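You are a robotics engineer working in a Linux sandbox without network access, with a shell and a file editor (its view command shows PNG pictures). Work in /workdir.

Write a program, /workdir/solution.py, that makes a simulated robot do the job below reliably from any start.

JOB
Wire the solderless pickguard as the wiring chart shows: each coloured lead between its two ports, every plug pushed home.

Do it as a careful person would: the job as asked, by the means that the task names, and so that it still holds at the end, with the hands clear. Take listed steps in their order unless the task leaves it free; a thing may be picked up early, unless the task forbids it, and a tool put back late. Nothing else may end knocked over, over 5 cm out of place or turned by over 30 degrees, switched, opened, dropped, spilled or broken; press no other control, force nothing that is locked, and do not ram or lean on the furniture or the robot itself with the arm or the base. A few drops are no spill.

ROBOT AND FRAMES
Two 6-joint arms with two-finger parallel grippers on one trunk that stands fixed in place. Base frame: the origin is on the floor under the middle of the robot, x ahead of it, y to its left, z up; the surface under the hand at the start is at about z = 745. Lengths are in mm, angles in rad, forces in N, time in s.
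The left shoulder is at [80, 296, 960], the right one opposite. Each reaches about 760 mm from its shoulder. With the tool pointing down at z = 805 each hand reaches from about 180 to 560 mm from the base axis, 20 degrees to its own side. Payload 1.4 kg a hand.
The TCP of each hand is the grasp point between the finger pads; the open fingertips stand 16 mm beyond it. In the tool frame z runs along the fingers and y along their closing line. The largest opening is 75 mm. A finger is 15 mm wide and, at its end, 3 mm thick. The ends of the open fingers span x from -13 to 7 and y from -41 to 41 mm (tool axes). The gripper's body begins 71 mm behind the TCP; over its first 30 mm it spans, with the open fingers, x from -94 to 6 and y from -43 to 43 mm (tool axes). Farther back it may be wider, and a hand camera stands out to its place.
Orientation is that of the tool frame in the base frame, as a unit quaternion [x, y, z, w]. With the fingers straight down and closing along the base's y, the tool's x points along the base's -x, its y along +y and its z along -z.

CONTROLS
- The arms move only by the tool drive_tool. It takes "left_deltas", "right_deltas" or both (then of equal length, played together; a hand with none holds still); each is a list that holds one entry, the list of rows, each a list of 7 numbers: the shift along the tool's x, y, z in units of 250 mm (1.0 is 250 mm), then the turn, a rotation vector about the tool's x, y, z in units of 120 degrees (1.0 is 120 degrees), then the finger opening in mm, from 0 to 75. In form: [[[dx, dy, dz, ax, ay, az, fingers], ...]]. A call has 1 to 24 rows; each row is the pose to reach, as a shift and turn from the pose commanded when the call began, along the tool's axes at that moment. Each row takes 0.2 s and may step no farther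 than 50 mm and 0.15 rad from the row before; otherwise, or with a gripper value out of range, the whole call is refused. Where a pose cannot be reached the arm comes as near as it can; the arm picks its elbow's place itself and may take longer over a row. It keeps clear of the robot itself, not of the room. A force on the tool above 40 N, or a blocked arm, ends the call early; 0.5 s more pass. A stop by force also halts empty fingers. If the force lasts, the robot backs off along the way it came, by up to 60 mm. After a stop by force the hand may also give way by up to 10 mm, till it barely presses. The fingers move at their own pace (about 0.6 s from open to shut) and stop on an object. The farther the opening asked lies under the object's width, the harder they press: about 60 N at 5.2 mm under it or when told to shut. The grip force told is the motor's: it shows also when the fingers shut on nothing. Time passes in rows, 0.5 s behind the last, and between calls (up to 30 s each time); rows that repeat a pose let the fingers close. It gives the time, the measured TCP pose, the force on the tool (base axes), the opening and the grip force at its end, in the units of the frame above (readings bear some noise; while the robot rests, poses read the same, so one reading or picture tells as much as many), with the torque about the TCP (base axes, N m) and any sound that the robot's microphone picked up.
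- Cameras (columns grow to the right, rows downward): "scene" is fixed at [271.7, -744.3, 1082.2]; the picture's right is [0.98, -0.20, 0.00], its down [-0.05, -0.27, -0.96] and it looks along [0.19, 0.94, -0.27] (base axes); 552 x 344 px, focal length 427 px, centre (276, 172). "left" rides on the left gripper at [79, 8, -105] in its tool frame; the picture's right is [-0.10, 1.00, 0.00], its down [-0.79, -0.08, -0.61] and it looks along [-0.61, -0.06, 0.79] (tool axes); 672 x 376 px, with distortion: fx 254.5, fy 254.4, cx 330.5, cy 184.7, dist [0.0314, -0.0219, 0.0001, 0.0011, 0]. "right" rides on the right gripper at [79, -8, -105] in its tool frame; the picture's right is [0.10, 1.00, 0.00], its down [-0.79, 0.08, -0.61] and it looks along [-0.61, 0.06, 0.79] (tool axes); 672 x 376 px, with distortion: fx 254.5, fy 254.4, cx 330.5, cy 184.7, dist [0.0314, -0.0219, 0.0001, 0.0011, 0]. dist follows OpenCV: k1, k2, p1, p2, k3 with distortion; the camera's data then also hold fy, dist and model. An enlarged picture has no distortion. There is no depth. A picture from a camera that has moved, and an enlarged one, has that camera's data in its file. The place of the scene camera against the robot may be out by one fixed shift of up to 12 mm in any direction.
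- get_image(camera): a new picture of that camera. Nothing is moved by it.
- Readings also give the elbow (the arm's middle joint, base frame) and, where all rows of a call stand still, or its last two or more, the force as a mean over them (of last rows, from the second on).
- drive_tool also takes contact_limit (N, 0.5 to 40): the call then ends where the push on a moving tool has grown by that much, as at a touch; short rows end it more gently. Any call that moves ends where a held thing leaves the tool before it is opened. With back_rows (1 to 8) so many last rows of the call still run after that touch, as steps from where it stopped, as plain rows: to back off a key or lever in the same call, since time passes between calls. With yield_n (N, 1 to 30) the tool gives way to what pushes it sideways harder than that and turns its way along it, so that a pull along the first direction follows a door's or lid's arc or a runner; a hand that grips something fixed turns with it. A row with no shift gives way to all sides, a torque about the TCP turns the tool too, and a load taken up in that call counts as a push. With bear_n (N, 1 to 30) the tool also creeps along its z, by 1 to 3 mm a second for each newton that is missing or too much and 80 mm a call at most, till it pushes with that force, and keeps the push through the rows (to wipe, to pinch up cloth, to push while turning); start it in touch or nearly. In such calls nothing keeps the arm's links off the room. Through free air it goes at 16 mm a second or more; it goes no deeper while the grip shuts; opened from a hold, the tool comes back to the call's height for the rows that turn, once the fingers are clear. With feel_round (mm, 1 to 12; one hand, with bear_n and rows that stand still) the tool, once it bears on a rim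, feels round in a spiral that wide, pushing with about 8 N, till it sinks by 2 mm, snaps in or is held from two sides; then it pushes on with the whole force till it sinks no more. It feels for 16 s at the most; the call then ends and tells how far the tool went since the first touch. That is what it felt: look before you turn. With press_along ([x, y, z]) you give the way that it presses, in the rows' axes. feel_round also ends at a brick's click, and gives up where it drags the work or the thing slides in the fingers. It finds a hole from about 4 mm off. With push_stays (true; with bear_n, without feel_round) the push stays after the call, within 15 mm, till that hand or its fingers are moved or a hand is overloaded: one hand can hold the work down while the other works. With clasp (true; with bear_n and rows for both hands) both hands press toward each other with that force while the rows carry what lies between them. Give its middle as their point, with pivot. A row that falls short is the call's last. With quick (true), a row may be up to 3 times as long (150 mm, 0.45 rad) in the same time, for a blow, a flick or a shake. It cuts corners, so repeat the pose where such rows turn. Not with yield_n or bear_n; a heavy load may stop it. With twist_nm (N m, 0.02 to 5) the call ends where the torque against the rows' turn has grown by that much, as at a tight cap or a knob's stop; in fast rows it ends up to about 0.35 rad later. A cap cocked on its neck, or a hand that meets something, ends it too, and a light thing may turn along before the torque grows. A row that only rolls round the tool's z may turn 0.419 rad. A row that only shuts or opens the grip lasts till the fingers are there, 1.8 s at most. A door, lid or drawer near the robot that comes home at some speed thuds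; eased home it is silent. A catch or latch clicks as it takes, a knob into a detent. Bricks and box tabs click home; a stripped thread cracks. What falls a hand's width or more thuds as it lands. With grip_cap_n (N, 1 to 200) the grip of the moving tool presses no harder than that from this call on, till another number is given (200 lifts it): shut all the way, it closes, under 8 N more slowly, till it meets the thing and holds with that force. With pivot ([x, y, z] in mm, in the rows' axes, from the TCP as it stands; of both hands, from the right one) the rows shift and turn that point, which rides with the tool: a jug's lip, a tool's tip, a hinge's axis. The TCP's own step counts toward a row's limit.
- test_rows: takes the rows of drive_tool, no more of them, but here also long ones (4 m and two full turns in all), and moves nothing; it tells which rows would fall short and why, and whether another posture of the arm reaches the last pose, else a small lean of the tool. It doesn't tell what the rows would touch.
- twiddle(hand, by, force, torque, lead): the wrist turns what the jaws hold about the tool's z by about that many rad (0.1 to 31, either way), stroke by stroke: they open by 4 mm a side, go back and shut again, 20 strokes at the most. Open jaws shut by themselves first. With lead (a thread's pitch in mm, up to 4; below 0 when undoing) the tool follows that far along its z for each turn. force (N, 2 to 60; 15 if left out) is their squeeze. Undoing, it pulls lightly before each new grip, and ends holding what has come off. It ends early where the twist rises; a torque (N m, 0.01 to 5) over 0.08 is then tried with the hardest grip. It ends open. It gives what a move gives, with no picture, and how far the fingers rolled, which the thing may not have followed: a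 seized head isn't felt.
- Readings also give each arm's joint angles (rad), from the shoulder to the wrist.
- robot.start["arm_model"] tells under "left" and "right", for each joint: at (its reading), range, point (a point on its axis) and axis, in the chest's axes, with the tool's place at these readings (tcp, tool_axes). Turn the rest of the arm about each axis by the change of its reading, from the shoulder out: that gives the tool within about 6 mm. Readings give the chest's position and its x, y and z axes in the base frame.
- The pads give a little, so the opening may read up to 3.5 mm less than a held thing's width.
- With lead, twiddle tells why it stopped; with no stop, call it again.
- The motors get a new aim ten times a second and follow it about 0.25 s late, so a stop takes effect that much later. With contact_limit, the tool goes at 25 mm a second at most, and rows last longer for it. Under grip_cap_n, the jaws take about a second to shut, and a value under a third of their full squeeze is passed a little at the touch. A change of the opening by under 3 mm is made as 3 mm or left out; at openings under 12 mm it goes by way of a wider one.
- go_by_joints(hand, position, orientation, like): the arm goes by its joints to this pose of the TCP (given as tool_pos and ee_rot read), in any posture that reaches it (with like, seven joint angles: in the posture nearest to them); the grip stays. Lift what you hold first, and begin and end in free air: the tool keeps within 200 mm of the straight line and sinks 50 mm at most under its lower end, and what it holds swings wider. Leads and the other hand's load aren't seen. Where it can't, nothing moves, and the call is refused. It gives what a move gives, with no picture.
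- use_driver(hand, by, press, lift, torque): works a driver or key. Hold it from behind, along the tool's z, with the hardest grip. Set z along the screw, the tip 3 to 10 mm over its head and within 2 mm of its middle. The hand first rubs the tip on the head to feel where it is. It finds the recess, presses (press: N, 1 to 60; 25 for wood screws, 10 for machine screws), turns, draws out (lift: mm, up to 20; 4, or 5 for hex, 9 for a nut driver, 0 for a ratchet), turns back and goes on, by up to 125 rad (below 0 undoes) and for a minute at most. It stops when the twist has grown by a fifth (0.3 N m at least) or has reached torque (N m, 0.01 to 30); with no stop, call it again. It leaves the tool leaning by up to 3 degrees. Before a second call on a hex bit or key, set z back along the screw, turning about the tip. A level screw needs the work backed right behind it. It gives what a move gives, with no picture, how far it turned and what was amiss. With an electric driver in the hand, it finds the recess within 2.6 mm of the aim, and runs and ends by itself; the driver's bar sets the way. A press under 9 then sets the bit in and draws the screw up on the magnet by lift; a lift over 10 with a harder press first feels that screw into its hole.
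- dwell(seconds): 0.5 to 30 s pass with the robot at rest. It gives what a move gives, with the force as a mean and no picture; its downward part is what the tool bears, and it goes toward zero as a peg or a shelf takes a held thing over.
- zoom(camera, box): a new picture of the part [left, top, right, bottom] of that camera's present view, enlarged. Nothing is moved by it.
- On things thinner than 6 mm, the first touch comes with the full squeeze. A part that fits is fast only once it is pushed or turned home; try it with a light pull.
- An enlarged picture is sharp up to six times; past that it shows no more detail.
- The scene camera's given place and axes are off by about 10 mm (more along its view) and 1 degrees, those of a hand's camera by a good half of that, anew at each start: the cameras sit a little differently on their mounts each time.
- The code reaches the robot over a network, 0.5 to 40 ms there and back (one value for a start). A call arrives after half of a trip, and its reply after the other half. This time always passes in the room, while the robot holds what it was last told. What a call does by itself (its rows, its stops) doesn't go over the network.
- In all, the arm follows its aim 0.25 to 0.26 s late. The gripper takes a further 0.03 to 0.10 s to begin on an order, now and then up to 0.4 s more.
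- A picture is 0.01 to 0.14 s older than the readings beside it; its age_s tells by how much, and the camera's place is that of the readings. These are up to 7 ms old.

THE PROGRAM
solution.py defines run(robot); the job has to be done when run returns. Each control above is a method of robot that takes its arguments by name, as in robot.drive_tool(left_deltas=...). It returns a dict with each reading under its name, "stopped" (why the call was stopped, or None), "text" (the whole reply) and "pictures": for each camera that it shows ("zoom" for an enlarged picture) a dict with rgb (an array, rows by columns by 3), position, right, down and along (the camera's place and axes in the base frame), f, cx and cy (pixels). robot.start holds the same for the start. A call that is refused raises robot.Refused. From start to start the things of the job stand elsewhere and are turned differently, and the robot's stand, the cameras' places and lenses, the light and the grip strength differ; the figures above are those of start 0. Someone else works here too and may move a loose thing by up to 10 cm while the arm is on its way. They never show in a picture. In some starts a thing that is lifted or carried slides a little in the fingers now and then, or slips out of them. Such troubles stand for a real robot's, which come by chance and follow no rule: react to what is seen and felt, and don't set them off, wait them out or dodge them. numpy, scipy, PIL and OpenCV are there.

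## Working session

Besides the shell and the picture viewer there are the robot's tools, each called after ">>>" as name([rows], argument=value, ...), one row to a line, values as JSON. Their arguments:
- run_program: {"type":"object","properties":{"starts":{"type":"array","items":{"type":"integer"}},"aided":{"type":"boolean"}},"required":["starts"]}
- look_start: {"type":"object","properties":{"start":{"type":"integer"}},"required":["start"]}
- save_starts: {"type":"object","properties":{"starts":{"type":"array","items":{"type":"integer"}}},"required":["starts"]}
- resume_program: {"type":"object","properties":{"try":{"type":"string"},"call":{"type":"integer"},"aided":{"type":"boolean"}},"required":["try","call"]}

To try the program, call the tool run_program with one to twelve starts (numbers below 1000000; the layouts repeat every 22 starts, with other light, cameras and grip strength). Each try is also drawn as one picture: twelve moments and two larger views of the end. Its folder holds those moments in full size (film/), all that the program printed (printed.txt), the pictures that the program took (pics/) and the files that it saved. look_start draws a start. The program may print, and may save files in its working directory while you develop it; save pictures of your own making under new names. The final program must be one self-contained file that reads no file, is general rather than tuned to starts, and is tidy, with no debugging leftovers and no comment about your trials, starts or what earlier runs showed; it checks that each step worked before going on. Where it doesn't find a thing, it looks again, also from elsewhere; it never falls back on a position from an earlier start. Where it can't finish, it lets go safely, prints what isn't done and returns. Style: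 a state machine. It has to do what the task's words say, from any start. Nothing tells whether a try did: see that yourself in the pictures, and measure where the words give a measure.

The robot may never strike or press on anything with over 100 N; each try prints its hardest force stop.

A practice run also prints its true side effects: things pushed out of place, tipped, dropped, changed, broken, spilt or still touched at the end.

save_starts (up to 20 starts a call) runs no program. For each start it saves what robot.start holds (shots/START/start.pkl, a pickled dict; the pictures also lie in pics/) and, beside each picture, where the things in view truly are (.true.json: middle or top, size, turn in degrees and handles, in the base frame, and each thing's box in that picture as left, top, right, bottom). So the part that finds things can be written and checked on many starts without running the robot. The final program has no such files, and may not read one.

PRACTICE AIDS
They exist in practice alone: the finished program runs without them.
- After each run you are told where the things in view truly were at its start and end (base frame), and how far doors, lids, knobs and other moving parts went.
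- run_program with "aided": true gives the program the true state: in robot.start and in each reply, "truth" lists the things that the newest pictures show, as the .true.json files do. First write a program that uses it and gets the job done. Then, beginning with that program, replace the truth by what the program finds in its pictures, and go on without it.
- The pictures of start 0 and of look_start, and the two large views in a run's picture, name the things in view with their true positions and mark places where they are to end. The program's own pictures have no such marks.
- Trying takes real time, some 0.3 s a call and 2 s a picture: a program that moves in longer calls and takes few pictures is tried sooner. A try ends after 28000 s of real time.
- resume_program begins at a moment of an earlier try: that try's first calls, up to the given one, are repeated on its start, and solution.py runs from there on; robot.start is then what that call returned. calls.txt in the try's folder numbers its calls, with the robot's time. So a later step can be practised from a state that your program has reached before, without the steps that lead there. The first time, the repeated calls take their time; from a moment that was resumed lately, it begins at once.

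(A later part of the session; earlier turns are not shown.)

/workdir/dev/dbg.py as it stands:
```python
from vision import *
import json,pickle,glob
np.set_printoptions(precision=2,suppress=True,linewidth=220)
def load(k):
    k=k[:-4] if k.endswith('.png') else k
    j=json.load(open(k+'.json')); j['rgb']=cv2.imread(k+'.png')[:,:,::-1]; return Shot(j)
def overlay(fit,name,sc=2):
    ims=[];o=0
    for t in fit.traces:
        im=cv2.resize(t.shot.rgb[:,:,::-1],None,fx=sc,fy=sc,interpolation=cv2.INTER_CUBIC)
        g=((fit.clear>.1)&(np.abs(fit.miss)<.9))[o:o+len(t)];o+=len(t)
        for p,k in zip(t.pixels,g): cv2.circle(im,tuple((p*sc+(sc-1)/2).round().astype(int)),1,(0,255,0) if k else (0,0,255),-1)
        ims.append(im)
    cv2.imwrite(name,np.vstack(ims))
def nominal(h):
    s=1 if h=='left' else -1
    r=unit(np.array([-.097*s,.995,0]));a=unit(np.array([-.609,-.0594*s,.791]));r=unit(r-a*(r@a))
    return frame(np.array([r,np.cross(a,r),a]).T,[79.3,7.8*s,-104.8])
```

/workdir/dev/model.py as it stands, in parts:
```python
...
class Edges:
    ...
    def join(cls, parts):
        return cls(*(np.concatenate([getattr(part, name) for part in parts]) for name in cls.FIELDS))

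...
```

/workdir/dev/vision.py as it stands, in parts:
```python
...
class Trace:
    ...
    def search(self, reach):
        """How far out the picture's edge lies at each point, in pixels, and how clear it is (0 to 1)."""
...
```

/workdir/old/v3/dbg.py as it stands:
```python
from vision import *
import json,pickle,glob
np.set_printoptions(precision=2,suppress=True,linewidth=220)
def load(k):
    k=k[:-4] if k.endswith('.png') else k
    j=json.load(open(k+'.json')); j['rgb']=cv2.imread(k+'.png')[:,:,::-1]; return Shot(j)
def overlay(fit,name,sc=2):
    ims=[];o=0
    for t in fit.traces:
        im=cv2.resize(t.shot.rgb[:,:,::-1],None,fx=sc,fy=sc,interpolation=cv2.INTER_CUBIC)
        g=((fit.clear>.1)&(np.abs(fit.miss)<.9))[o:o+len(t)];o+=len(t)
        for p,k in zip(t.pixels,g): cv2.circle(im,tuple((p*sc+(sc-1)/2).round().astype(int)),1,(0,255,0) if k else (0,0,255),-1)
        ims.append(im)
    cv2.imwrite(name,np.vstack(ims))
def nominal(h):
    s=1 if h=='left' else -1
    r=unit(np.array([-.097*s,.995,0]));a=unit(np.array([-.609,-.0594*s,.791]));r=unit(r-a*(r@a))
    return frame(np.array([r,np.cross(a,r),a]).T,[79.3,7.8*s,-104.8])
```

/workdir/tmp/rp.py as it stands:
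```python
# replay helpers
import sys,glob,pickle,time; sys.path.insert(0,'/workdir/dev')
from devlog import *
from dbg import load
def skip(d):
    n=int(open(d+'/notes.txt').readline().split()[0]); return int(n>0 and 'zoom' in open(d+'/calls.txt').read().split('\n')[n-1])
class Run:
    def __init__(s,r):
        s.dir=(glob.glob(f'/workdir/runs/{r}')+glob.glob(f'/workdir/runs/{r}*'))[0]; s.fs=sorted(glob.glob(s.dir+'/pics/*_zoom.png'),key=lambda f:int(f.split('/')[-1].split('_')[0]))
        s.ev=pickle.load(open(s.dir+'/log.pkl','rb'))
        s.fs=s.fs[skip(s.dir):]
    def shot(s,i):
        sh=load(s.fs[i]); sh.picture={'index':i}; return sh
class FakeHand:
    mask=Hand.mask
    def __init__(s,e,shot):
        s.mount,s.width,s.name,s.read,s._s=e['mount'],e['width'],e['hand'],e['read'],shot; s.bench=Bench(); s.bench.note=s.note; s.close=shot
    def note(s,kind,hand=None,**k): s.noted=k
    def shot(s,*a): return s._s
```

View /workdir/tmp/m.png

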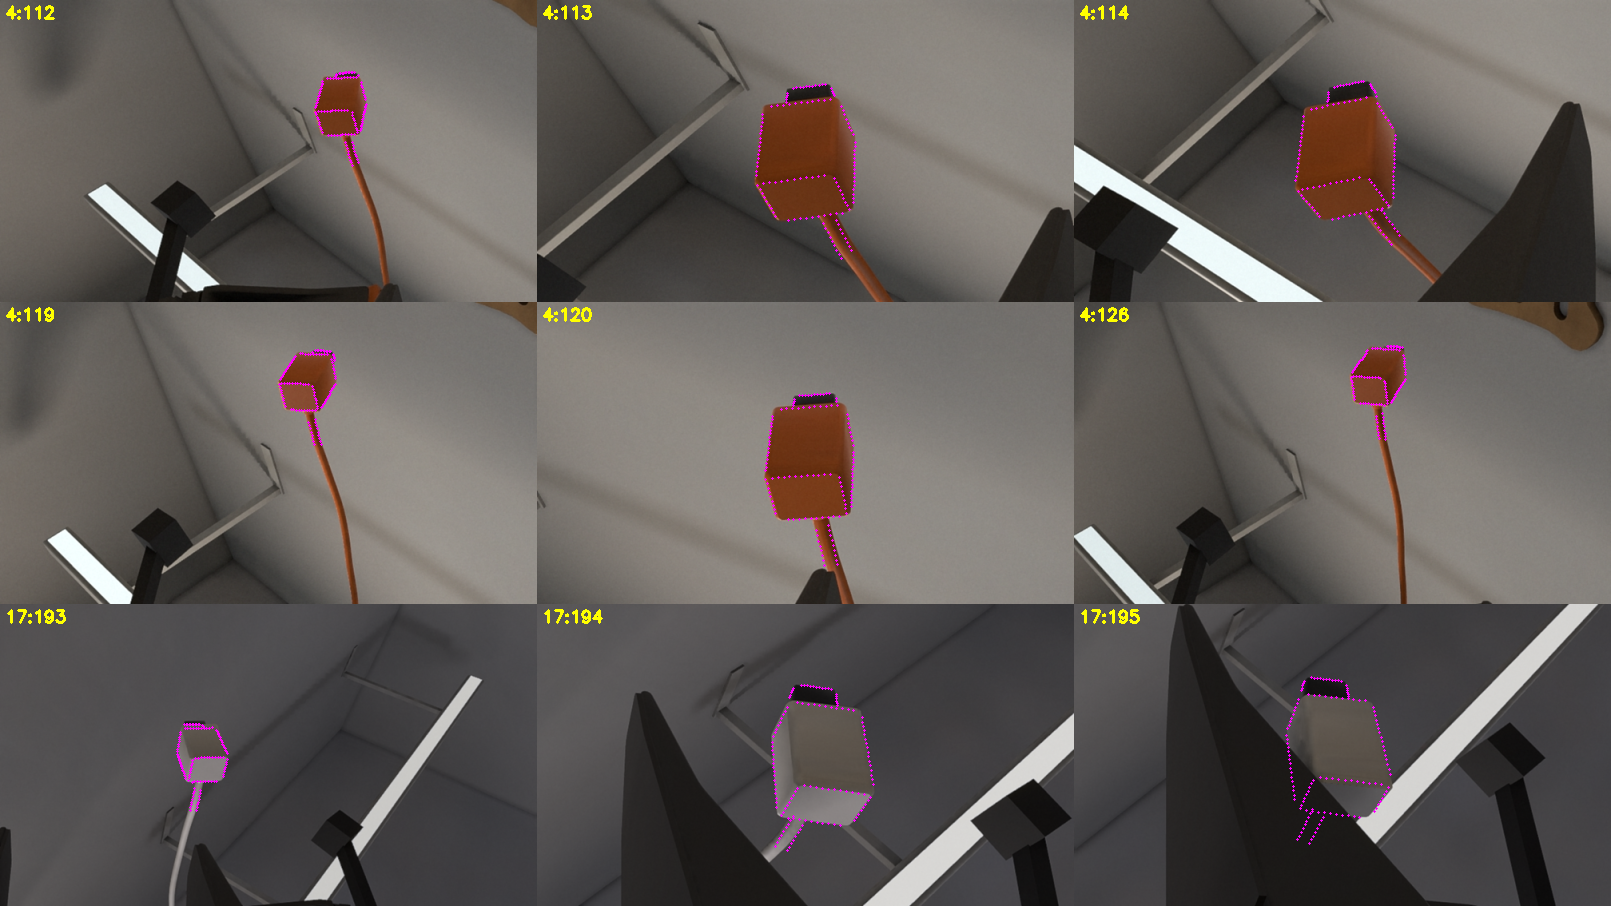

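```bash
cd /workdir; for s in 0 1 3 4 5 6 7 13 14 15 17 19; do echo "#### $s"; grep " drive " runs/024_start$s/notes.txt | grep -v -E "heard: (snap|pop)'(, 'stops so far[^]]*)?\] None|\['stops so far: [0-9]*, the hardest at [0-9]* N'\] None|stopped in row" | cut -c1-230 | head -5; done; cat > tmp/lg.py <<'E'
from rp import *
for st in sys.argv[2:]:
    S=pickle.load(open(f'/workdir/runs/{sys.argv[1]}_start{st}/snaps.pkl','rb')); print('###',st)
    for n,b in sorted(S.items()):
        s,state=pickle.loads(b)
        if state in('CHOOSE','LOWER','RECOVER'): print(n,state,*[(h['name'][0],np.round(h['lag']*[1,1,1,57,57,57],1)) for h in s['hands']])
E
cd tmp; python lg.py 024 4 17 19 | cut -c1-200
```

```text
#### 0
407 t523.1 r drive ['right hand out of reach, approached as far as the arm can: row 23 (row 23: joint 6 at its end (1 is at the shoulder); short by 13.0 mm and 0.105 rad)'] None F [1.5 0.1 2. ] w 10.9
#### 1
65 t77.4 l drive ["left hand out of reach, approached as far as the arm can: row 7 (row 7: the arm can't take that pose from this posture; short by 7.0 mm and 0.035 rad)"] None F [ 1.2  0.2 -0.2] w 10.6
70 t80.7 l drive ["left hand out of reach, approached as far as the arm can: row 1 (row 1: the arm can't take that pose from this posture; short by 6.0 mm and 0.017 rad)"] None F [-2.4  1.1  1. ] w 10.6
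73 t81.9 l drive ["left hand out of reach, approached as far as the arm can: row 2 (row 2: the arm can't take that pose from this posture; short by 4.0 mm and 0.017 rad)"] None F [-0.5  0.9 -0.2] w 10.6
79 t85.8 l drive ["left hand out of reach, approached as far as the arm can: row 3 (row 3: the arm can't take that pose from this posture; short by 8.0 mm and 0.017 rad)"] None F [ 0.3  0.2 -0.2] w 10.6
90 t96.9 l drive ["left hand out of reach, approached as far as the arm can: row 4 (row 4: the arm can't take that pose from this posture; short by 4.0 mm and 0.0 rad)"] None F [-0.5 -0.8  0.1] w 10.6
#### 3
#### 4
66 t83.4 l drive ["left hand out of reach, approached as far as the arm can: row 5 (row 5: the arm can't take that pose from this posture; short by 2.0 mm and 0.07 rad)"] None F [ 1.9 -0.5  0.3] w 10.8
71 t88.8 l drive ["left hand out of reach, approached as far as the arm can: row 3 (row 3: the arm can't take that pose from this posture; short by 7.0 mm and 0.017 rad)"] None F [-0.4  0.   0.5] w 10.8
#### 5
276 t350.9 l drive ["left hand out of reach, approached as far as the arm can: row 6 (row 6: the arm can't take that pose from this posture; short by 1.0 mm and 0.07 rad)", 'stops so far: 1, the hardest at 43 N'] None F [-0.9 -0.2
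278 t353.0 l drive ["left hand out of reach, approached as far as the arm can: row 7 (row 7: the arm can't take that pose from this posture; short by 6.0 mm and 0.017 rad)", 'stops so far: 1, the hardest at 43 N'] None F [0.  0.3 
467 t575.0 l drive ["left hand out of reach, approached as far as the arm can: row 1 (row 1: the arm can't take that pose from this posture; short by 11.0 mm and 0.0 rad)", 'stops so far: 1, the hardest at 43 N'] None F [0.2 0.9 0
#### 6
#### 7
301 t387.1 l drive ['left hand out of reach, approached as far as the arm can: row 6 (row 6: joint 4 at its end (1 is at the shoulder); short by 3.0 mm and 0.087 rad)'] None F [ 1.3 -0.5 -0.7] w 10.8
308 t392.4 l drive ["left hand out of reach, approached as far as the arm can: row 1 (row 1: the arm can't take that pose from this posture; short by 10.0 mm and 0.0 rad)"] None F [ 1.4 -0.1 -0.3] w 10.8
313 t396.5 l drive ['left hand out of reach, approached as far as the arm can: row 2 (row 2: joint 4 at its end (1 is at the shoulder); short by 8.0 mm and 0.035 rad)'] None F [-0.6  0.7  0.8] w 10.8
316 t397.8 l drive ["left hand out of reach, approached as far as the arm can: row 2 (row 2: the arm can't take that pose from this posture; short by 4.0 mm and 0.017 rad)"] None F [-2.1  1.3  0.3] w 10.8
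319 t399.8 l drive ["left hand out of reach, approached as far as the arm can: row 1 (row 1: the arm can't take that pose from this posture; short by 6.0 mm and 0.017 rad)"] None F [-0.4  0.8  0.6] w 10.8
#### 13
#### 14
435 t545.0 l drive ["left hand out of reach, approached as far as the arm can: row 6 (row 6: the arm can't take that pose from this posture; short by 2.0 mm and 0.07 rad)", 'stops so far: 6, the hardest at 43 N'] None F [ 1.8 -0.7
440 t549.3 l drive ["left hand out of reach, approached as far as the arm can: row 2 (row 2: the arm can't take that pose from this posture; short by 8.0 mm and 0.035 rad)", 'stops so far: 6, the hardest at 43 N'] None F [-0.8  0.
508 t620.8 l drive ["left hand out of reach, approached as far as the arm can: row 4 (row 4: the arm can't take that pose from this posture; short by 3.0 mm and 0.0 rad)", 'stops so far: 6, the hardest at 43 N'] None F [ 0.8 -0.2 
#### 15
#### 17
166 t194.7 r drive ["right hand out of reach, approached as far as the arm can: row 15 (row 15: the arm would meet the robot's body; short by 4.0 mm and 0.0 rad)", 'stops so far: 6, the hardest at 57 N'] None F [-0.1 -0.2  0.3] w 
168 t195.5 r drive ["right hand out of reach, approached as far as the arm can: row 1 (row 1: the arm would meet the robot's body; short by 7.0 mm and 0.017 rad)", 'stops so far: 6, the hardest at 57 N'] None F [-0.5 -0.5 -0.5] w 
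248 t280.9 r drive ['right hand out of reach, approached as far as the arm can: row 22 (row 22: joint 6 at its end (1 is at the shoulder); short by 5.0 mm and 0.052 rad)', 'stops so far: 6, the hardest at 57 N'] None F [-1.2  1.5 
372 t431.8 r drive ["right hand out of reach, approached as far as the arm can: row 13 (row 13: the arm would meet the robot's body; short by 8.0 mm and 0.0 rad)", 'stops so far: 6, the hardest at 57 N'] None F [-0.9 -1.9  0.1] w 
374 t432.7 r drive ["right hand out of reach, approached as far as the arm can: row 1 (row 1: the arm would meet the robot's body; short by 5.0 mm and 0.035 rad)", 'stops so far: 6, the hardest at 57 N'] None F [-0.6 -1.6 -0.5] w 
#### 19
### 4
26 RECOVER ('l', array([-1.4, -0.9,  0.1,  0.3, -0.1,  0.3])) ('r', array([-1.3,  0.1,  0.4, -0.2, -0.3,  0. ]))
27 RECOVER ('l', array([-1.4, -0.9,  0.1,  0.3, -0.1,  0.3])) ('r', array([-1.3,  0.1,  0.4, -0.2, -0.3,  0. ]))
44 LOWER ('l', array([-0.3, -0.4, -0.4,  0.3, -0.1,  0.1])) ('r', array([ 0.2,  0.6,  0.5, -0.2, -0.1,  0.1]))
272 RECOVER ('l', array([ 44.1, -57.4, -23.4,  -0.4,   3.3,   9.3])) ('r', array([-0.6, -0.3,  0.3, -0.1, -0.2, -0.1]))
273 RECOVER ('l', array([ 44.1, -57.4, -23.4,  -0.4,   3.3,   9.3])) ('r', array([-0.6, -0.3,  0.3, -0.1, -0.2, -0.1]))
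291 RECOVER ('l', array([ 43.4, -84.6, -25.5,   3.7,   4.7,   8.4])) ('r', array([-0.6,  0. ,  0.3, -0.1, -0.1, -0.1]))
292 RECOVER ('l', array([ 43.4, -84.6, -25.5,   3.7,   4.7,   8.4])) ('r', array([-0.6,  0. ,  0.3, -0.1, -0.1, -0.1]))
311 LOWER ('l', array([ 39.9, -86.1, -19.2,   2.7,   5.3,   7.9])) ('r', array([ 0.9,  0.2,  0.4, -0. ,  0.2,  0. ]))
416 RECOVER ('l', array([ 47.9, -78.1, -11.2,   0.5,   3.8,   5.6])) ('r', array([  3.8, -10.3,   4. ,   2.4,   0.8,  -0.6]))
417 RECOVER ('l', array([ 47.9, -78.1, -11.2,   0.5,   3.8,   5.6])) ('r', array([  3.8, -10.3,   4. ,   2.4,   0.8,  -0.6]))
427 RECOVER ('l', array([ 51.9, -66.1,   0.8,  -0.7,   2. ,   6. ])) ('r', array([ 1. , -0.4,  0.6,  0.2,  0. , -0.4]))
428 RECOVER ('l', array([ 51.9, -66.1,   0.8,  -0.7,   2. ,   6. ])) ('r', array([ 1. , -0.4,  0.6,  0.2,  0. , -0.4]))
436 RECOVER ('l', array([ 47.9, -62.1,   4.8,   0.5,   1.3,   6.8])) ('r', array([ 1.7,  0.8,  0.4, -0.2, -0.2, -0.4]))
437 RECOVER ('l', array([ 47.9, -62.1,   4.8,   0.5,   1.3,   6.8])) ('r', array([ 1.7,  0.8,  0.4, -0.2, -0.2, -0.4]))
445 RECOVER ('l', array([ 43.9, -58.1,   8.8,   1.6,   1. ,   7.3])) ('r', array([ 0.7,  0.8,  0.5, -0.2, -0.3, -0.3]))
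### 17
35 LOWER ('l', array([ 0.1, -0.6, -0.2,  0.3, -0. ,  0.2])) ('r', array([-0.3, -0.2, -0.4,  0. , -0. , -0. ]))
79 RECOVER ('l', array([ 0. , -0.2, -0.3,  0.2,  0.2,  0.3])) ('r', array([-0.7,  0.2,  0.9, -0.3, -0.1, -0.2]))
80 RECOVER ('l', array([ 0. , -0.2, -0.3,  0.2,  0.2,  0.3])) ('r', array([-0.7,  0.2,  0.9, -0.3, -0.1, -0.2]))
85 RECOVER ('l', array([ 0. , -0.2, -0.3,  0.2,  0.2,  0.3])) ('r', array([-0.7,  0.2,  0.9, -0.3, -0.1, -0.2]))
86 RECOVER ('l', array([ 0. , -0.2, -0.3,  0.2,  0.2,  0.3])) ('r', array([-0.7,  0.2,  0.9, -0.3, -0.1, -0.2]))
91 RECOVER ('l', array([ 0. , -0.2, -0.3,  0.2,  0.2,  0.3])) ('r', array([-0.7,  0.2,  0.9, -0.3, -0.1, -0.2]))
92 RECOVER ('l', array([ 0. , -0.2, -0.3,  0.2,  0.2,  0.3])) ('r', array([-0.7,  0.2,  0.9, -0.3, -0.1, -0.2]))
97 RECOVER ('l', array([ 0. , -0.2, -0.3,  0.2,  0.2,  0.3])) ('r', array([-0.7,  0.2,  0.9, -0.3, -0.1, -0.2]))
98 RECOVER ('l', array([ 0. , -0.2, -0.3,  0.2,  0.2,  0.3])) ('r', array([-0.7,  0.2,  0.9, -0.3, -0.1, -0.2]))
103 RECOVER ('l', array([ 0. , -0.2, -0.3,  0.2,  0.2,  0.3])) ('r', array([-0.7,  0.2,  0.9, -0.3, -0.1, -0.2]))
104 RECOVER ('l', array([ 0. , -0.2, -0.3,  0.2,  0.2,  0.3])) ('r', array([-0.7,  0.2,  0.9, -0.3, -0.1, -0.2]))
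109 RECOVER ('l', array([ 0. , -0.2, -0.3,  0.2,  0.2,  0.3])) ('r', array([-0.7,  0.2,  0.9, -0.3, -0.1, -0.2]))
110 RECOVER ('l', array([ 0. , -0.2, -0.3,  0.2,  0.2,  0.3])) ('r', array([-0.7,  0.2,  0.9, -0.3, -0.1, -0.2]))
142 LOWER ('l', array([-2. , -3.3, -2.4,  0.9, -0. , -0.2])) ('r', array([-1.8,  1.2,  0.5, -0.3, -0.3, -0.4]))
257 LOWER ('l', array([-1.3, -3.3, -1.7,  0.6,  0.1, -0.1])) ('r', array([12.1, 37.1,  8. , -0.9, -1.7, -2. ]))
349 LOWER ('l', array([-0.5, -3.6, -1.7,  0.5,  0.1, -0.1])) ('r', array([ 2.8, 28.3,  9.6, -1.4, -2.7, -3.4]))
435 RECOVER ('l', array([-0.2, -0.5, -0.7,  0.3, -0.3,  0.3])) ('r', array([31.4, 57.7,  6.9, -5.6, -3.3, -4.4]))
### 19
33 LOWER ('l', array([ 0.9,  0.2,  0.2,  0.1,  0.1, -0.2])) ('r', array([ 0.2, -0.3,  0. ,  0.1,  0. , -0. ]))
122 LOWER ('l', array([ 0.7, -0.5, -0.1,  0. , -0. , -0.1])) ('r', array([-0.9, -0.1, -0.3, -0.2, -0.1, -0.2]))
216 LOWER ('l', array([ 0.5,  0.2, -0.6,  0.1, -0.1,  0. ])) ('r', array([ 0.1, -0.3,  0.1, -0. , -0.1, -0.1]))
276 LOWER ('l', array([ 0.7,  0.2, -0.7, -0.2,  0.1,  0.2])) ('r', array([ 0. ,  0.1,  0.3, -0.1, -0.1,  0.1]))
344 LOWER ('l', array([ 0.1,  0.7, -1. ,  0.1,  0. ,  0.1])) ('r', array([-0.5,  0. ,  0. , -0. , -0.1,  0.1]))
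402 LOWER ('l', array([ 0.9,  0.2, -0.7,  0.2,  0.1,  0.2])) ('r', array([-0.3,  0.3,  0.6, -0.1,  0.1, -0. ]))
460 LOWER ('l', array([ 0. ,  0.5, -0.3, -0.1, -0. ,  0.1])) ('r', array([ 0.3,  0.7,  0.3, -0.1, -0.1, -0.1]))
521 LOWER ('l', array([ 0.6, -0.4,  0.2,  0. ,  0.1, -0.2])) ('r', array([ 0.4,  1.1,  0.3, -0.4,  0.1,  0.1]))
```

```bash
cd /workdir/tmp; cat > oor.py <<'E'
from rp import *
import re
for st in sys.argv[2:]:
    R=Run(f'{sys.argv[1]}_start{st}'); L=[l for l in open(R.dir+'/notes.txt') if 'out of reach' in l or '=====' in l]; print('###',st); k=0; state=''
    for l in L:
        if '=====' in l: state=' '.join(l.split()[3:]).split(' real')[0]; k=0; continue
        k+=1
        if k>3: continue
        n=int(l.split()[0]); h=re.search('(left|right) hand out',l).group(1); e=next((e for e in R.ev if e['n']>=n and e.get('hand')==h),None)
        print(n,h,state,re.search(r'\(row[^\]]*',l).group(0)[:75],'|',e and (e['n'],e['read'][:3,3].round().tolist(),e['joints'].round(2).tolist()))
E
python oor.py 024 0 1 4 5 7 14 17 | cut -c1-260; python - <<'E'
import pickle,numpy as np
s=pickle.load(open('/workdir/shots/0/start.pkl','rb')); print(s['arm_model']['left']['range'])
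E
```

```text
### 0
407 right CATCH purple ['VOLUME OUT', 'JACK SIG'] (row 23: joint 6 at its end (1 is at the shoulder); short by 13.0 mm and 0. | (420, [374.0, -109.0, 886.0], [0.54, -0.06, 2.58, -0.28, 1.73, 0.72])
### 1
65 left SEAT black ['TREBLE IN', 'JACK 9V'] (row 7: the arm can't take that pose from this posture; short by 7.0 mm and | (66, [491.0, -35.0, 867.0], [0.65, 1.23, 0.33, 1.3, 1.69, 0.67])
70 left SEAT black ['TREBLE IN', 'JACK 9V'] (row 1: the arm can't take that pose from this posture; short by 6.0 mm and | (72, [487.0, -39.0, 854.0], [0.66, 1.24, 0.36, 1.28, 1.71, 0.69])
73 left SEAT black ['TREBLE IN', 'JACK 9V'] (row 2: the arm can't take that pose from this posture; short by 4.0 mm and | (75, [481.0, -42.0, 856.0], [0.67, 1.25, 0.34, 1.31, 1.71, 0.69])
314 left RECOVER black ['TREBLE IN', 'JACK 9V'] (row 2: the arm is stretched; short by 23.0 mm and 0.0 rad)' | None
317 left CATCH black ['TREBLE IN', 'JACK 9V'] (row 3: the arm is stretched; short by 20.0 mm and 0.07 rad)' | None
322 left RECOVER black ['TREBLE IN', 'JACK 9V'] (row 1: the arm is stretched; short by 8.0 mm and 0.017 rad)' | None
323 left RECOVER black ['TREBLE IN', 'JACK 9V'] (row 1: the arm is stretched; short by 9.0 mm and 0.017 rad)' | None
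324 left RECOVER black ['TREBLE IN', 'JACK 9V'] (row 1: the arm is stretched; short by 37.0 mm and 0.0 rad)' | None
327 left CATCH black ['TREBLE IN', 'JACK 9V'] (row 2: the arm is stretched; short by 29.0 mm and 0.105 rad)' | None
332 left RECOVER black ['TREBLE IN', 'JACK 9V'] (row 1: the arm is stretched; short by 5.0 mm and 0.017 rad)' | None
333 left RECOVER black ['TREBLE IN', 'JACK 9V'] (row 1: the arm is stretched; short by 9.0 mm and 0.017 rad)' | None
334 left RECOVER black ['TREBLE IN', 'JACK 9V'] (row 1: the arm is stretched; short by 36.0 mm and 0.0 rad)' | None
337 left CATCH black ['TREBLE IN', 'JACK 9V'] (row 1: the arm can't take that pose from this posture; short by 10.0 mm an | None
342 left RECOVER black ['TREBLE IN', 'JACK 9V'] (row 1: the arm can't take that pose from this posture; short by 6.0 mm and | None
343 left RECOVER black ['TREBLE IN', 'JACK 9V'] (row 1: the arm can't take that pose from this posture; short by 9.0 mm and | None
344 left RECOVER black ['TREBLE IN', 'JACK 9V'] (row 1: the arm can't take that pose from this posture; short by 36.0 mm an | None
347 left CATCH black ['TREBLE IN', 'JACK 9V'] (row 1: the arm can't take that pose from this posture; short by 10.0 mm an | None
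352 left RECOVER black ['TREBLE IN', 'JACK 9V'] (row 1: the arm can't take that pose from this posture; short by 6.0 mm and | None
353 left RECOVER black ['TREBLE IN', 'JACK 9V'] (row 1: the arm can't take that pose from this posture; short by 9.0 mm and | None
354 left RECOVER black ['TREBLE IN', 'JACK 9V'] (row 1: the arm can't take that pose from this posture; short by 36.0 mm an | None
### 4
66 left SEAT black ['SELECTOR M', 'BRIDGE'] (row 5: the arm can't take that pose from this posture; short by 2.0 mm and | (67, [483.0, -18.0, 855.0], [0.59, 1.26, 0.32, 1.35, 1.52, 0.52])
71 left SEAT black ['SELECTOR M', 'BRIDGE'] (row 3: the arm can't take that pose from this posture; short by 7.0 mm and | (73, [476.0, -28.0, 847.0], [0.63, 1.29, 0.3, 1.36, 1.58, 0.53])
### 5
276 left SEAT purple ['VOLUME IN', 'JACK SIG'] (row 6: the arm can't take that pose from this posture; short by 1.0 mm and | (277, [438.0, -102.0, 866.0], [0.82, 1.24, 0.32, 1.3, 1.76, 0.82])
278 left SEAT purple ['VOLUME IN', 'JACK SIG'] (row 7: the arm can't take that pose from this posture; short by 6.0 mm and | (280, [430.0, -102.0, 843.0], [0.84, 1.31, 0.27, 1.34, 1.8, 0.83])
467 left SEAT green ['VOLUME TONE', 'TREBLE IN'] (row 1: the arm can't take that pose from this posture; short by 11.0 mm an | (468, [376.0, -163.0, 855.0], [1.02, 1.25, 0.34, 1.26, 1.94, 0.97])
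### 7
301 left SEAT black ['TREBLE IN', 'JACK 9V'] (row 6: joint 4 at its end (1 is at the shoulder); short by 3.0 mm and 0.08 | (302, [490.0, 28.0, 857.0], [0.53, 1.28, 0.26, 1.47, 1.61, 0.54])
308 left SEAT black ['TREBLE IN', 'JACK 9V'] (row 1: the arm can't take that pose from this posture; short by 10.0 mm an | (309, [493.0, 28.0, 860.0], [0.53, 1.28, 0.27, 1.46, 1.61, 0.54])
313 left SEAT black ['TREBLE IN', 'JACK 9V'] (row 2: joint 4 at its end (1 is at the shoulder); short by 8.0 mm and 0.03 | (315, [487.0, 19.0, 848.0], [0.57, 1.25, 0.36, 1.4, 1.67, 0.56])
316 left SEAT black ['TREBLE IN', 'JACK 9V'] (row 2: the arm can't take that pose from this posture; short by 4.0 mm and | (318, [483.0, 14.0, 854.0], [0.59, 1.26, 0.32, 1.44, 1.69, 0.58])
374 left SEAT black ['TREBLE IN', 'JACK 9V'] (row 2: the arm can't take that pose from this posture; short by 9.0 mm and | (375, [471.0, 11.0, 850.0], [0.61, 1.28, 0.31, 1.48, 1.72, 0.6])
383 left SEAT black ['TREBLE IN', 'JACK 9V'] (row 2: joint 4 at its end (1 is at the shoulder); short by 6.0 mm and 0.0  | (384, [481.0, 14.0, 843.0], [0.6, 1.31, 0.27, 1.46, 1.71, 0.58])
401 left SEAT black ['TREBLE IN', 'JACK 9V'] (row 1: joint 4 at its end (1 is at the shoulder); short by 10.0 mm and 0.0 | (402, [462.0, -0.0, 857.0], [0.65, 1.28, 0.26, 1.51, 1.75, 0.64])
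406 left SEAT black ['TREBLE IN', 'JACK 9V'] (row 4: joint 4 at its end (1 is at the shoulder); short by 5.0 mm and 0.01 | (407, [447.0, -12.0, 835.0], [0.68, 1.31, 0.3, 1.49, 1.74, 0.66])
413 left SEAT black ['TREBLE IN', 'JACK 9V'] (row 1: joint 4 at its end (1 is at the shoulder); short by 9.0 mm and 0.0  | (414, [452.0, -13.0, 840.0], [0.68, 1.31, 0.28, 1.49, 1.74, 0.66])
526 left RECOVER orange ['TREBLE OUT', 'BASS'] (row 2: the arm is stretched; short by 16.0 mm and 0.017 rad)' | None
529 left CATCH orange ['TREBLE OUT', 'BASS'] (row 8: the arm can't take that pose from this posture; short by 25.0 mm an | None
### 14
435 left SEAT purple ['VOLUME TONE', 'JACK SIG'] (row 6: the arm can't take that pose from this posture; short by 2.0 mm and | (436, [486.0, -50.0, 865.0], [0.68, 1.24, 0.34, 1.28, 1.71, 0.66])
440 left SEAT purple ['VOLUME TONE', 'JACK SIG'] (row 2: the arm can't take that pose from this posture; short by 8.0 mm and | (442, [480.0, -61.0, 855.0], [0.72, 1.28, 0.3, 1.28, 1.77, 0.67])
508 left SEAT purple ['VOLUME TONE', 'JACK SIG'] (row 4: the arm can't take that pose from this posture; short by 3.0 mm and | (511, [454.0, -85.0, 841.0], [0.8, 1.23, 0.44, 1.2, 1.82, 0.73])
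### 17
166 right SEAT orange ['TREBLE OUT', 'BASS'] (row 15: the arm would meet the robot's body; short by 4.0 mm and 0.0 rad)" | (167, [279.0, -161.0, 837.0], [0.77, -0.18, 2.7, 0.09, 2.05, 0.66])
168 right SEAT orange ['TREBLE OUT', 'BASS'] (row 1: the arm would meet the robot's body; short by 7.0 mm and 0.017 rad) | (170, [279.0, -161.0, 837.0], [0.77, -0.18, 2.7, 0.09, 2.05, 0.66])
248 right CATCH purple ['VOLUME OUT', 'JACK SIG'] (row 22: joint 6 at its end (1 is at the shoulder); short by 5.0 mm and 0.0 | (259, [352.0, -158.0, 908.0], [0.35, -0.27, 2.56, 0.03, 1.52, 0.6])
372 right SEAT green ['VOLUME TONE', 'TREBLE IN'] (row 13: the arm would meet the robot's body; short by 8.0 mm and 0.0 rad)" | (373, [315.0, -93.0, 833.0], [0.86, 0.13, 2.42, 0.1, 2.09, 0.73])
374 right SEAT green ['VOLUME TONE', 'TREBLE IN'] (row 1: the arm would meet the robot's body; short by 5.0 mm and 0.035 rad) | (376, [315.0, -93.0, 833.0], [0.86, 0.13, 2.42, 0.1, 2.09, 0.73])
377 right SEAT green ['VOLUME TONE', 'TREBLE IN'] (row 1: the arm would meet the robot's body; short by 4.0 mm and 0.017 rad) | (379, [315.0, -92.0, 833.0], [0.86, 0.13, 2.41, 0.1, 2.09, 0.73])
[[-2.58309, 3.01942], [-1.53589, 2.05949], [0.0, 0.0], [0.03491, 3.05433], [-1.53589, 1.53589], [0.03491, 3.10669], [-2.05949, 2.05949]]
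```

```bash
cd /workdir; ls; ls dev tmp; wc -l dev/*.py; cat solution.py
```

```text
dev
old
pics
runs
shots
solution.py
start0
tmp
dev:
__pycache__
bench.py
dbg.py
devlog.py
geo.py
hand.py
machine.py
model.py
pair.py
plan.py
skills.py
vision.py
xp.py

tmp:
a.png
b.png
ch.py
col.py
col2.py
d0.png
d01.png
d02.png
d1.png
d2.png
fb.py
hg.py
ik.py
ik2.py
ik3.py
ik4.py
ik5.py
ik6.py
ik7.py
ik8.py
lg.py
m.png
m_left0.png
m_left1.png
m_right0.png
m_right1.png
m_scene0.png
m_scene1.png
mo.py
mont.py
neg.py
o.png
o786.png
oor.py
ov.py
pf.py
pl.py
pl2.py
port_010.png
port_027.png
port_052.png
port_056.png
rg.py
rp.py
s.sh
sim.py
sol_seq.py
startcams.pkl
t1.py
t2.py
tr.py
z.py
  123 dev/bench.py
   18 dev/dbg.py
   76 dev/devlog.py
  116 dev/geo.py
  228 dev/hand.py
  207 dev/machine.py
  186 dev/model.py
  130 dev/pair.py
  106 dev/plan.py
  227 dev/skills.py
  161 dev/vision.py
   64 dev/xp.py
 1642 total
import sys; sys.path.insert(0,'/workdir/dev')
from devlog import *
def hook(kind,job,state):
    if kind=='trouble':
        scene(job,(0,0,200),1.0)
        if sum(job.setbacks.values())>=6: raise StopIteration
    if state is State.FETCH:
        for h in job.hands:
            h.go([pointing((-45,120*h.side,220),5)],75); s=h.shot(); job.bench.note('OVERVIEW',h,pics=[s.picture['index']])
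        raise StopIteration
def run(robot): launch(robot,hook)
```

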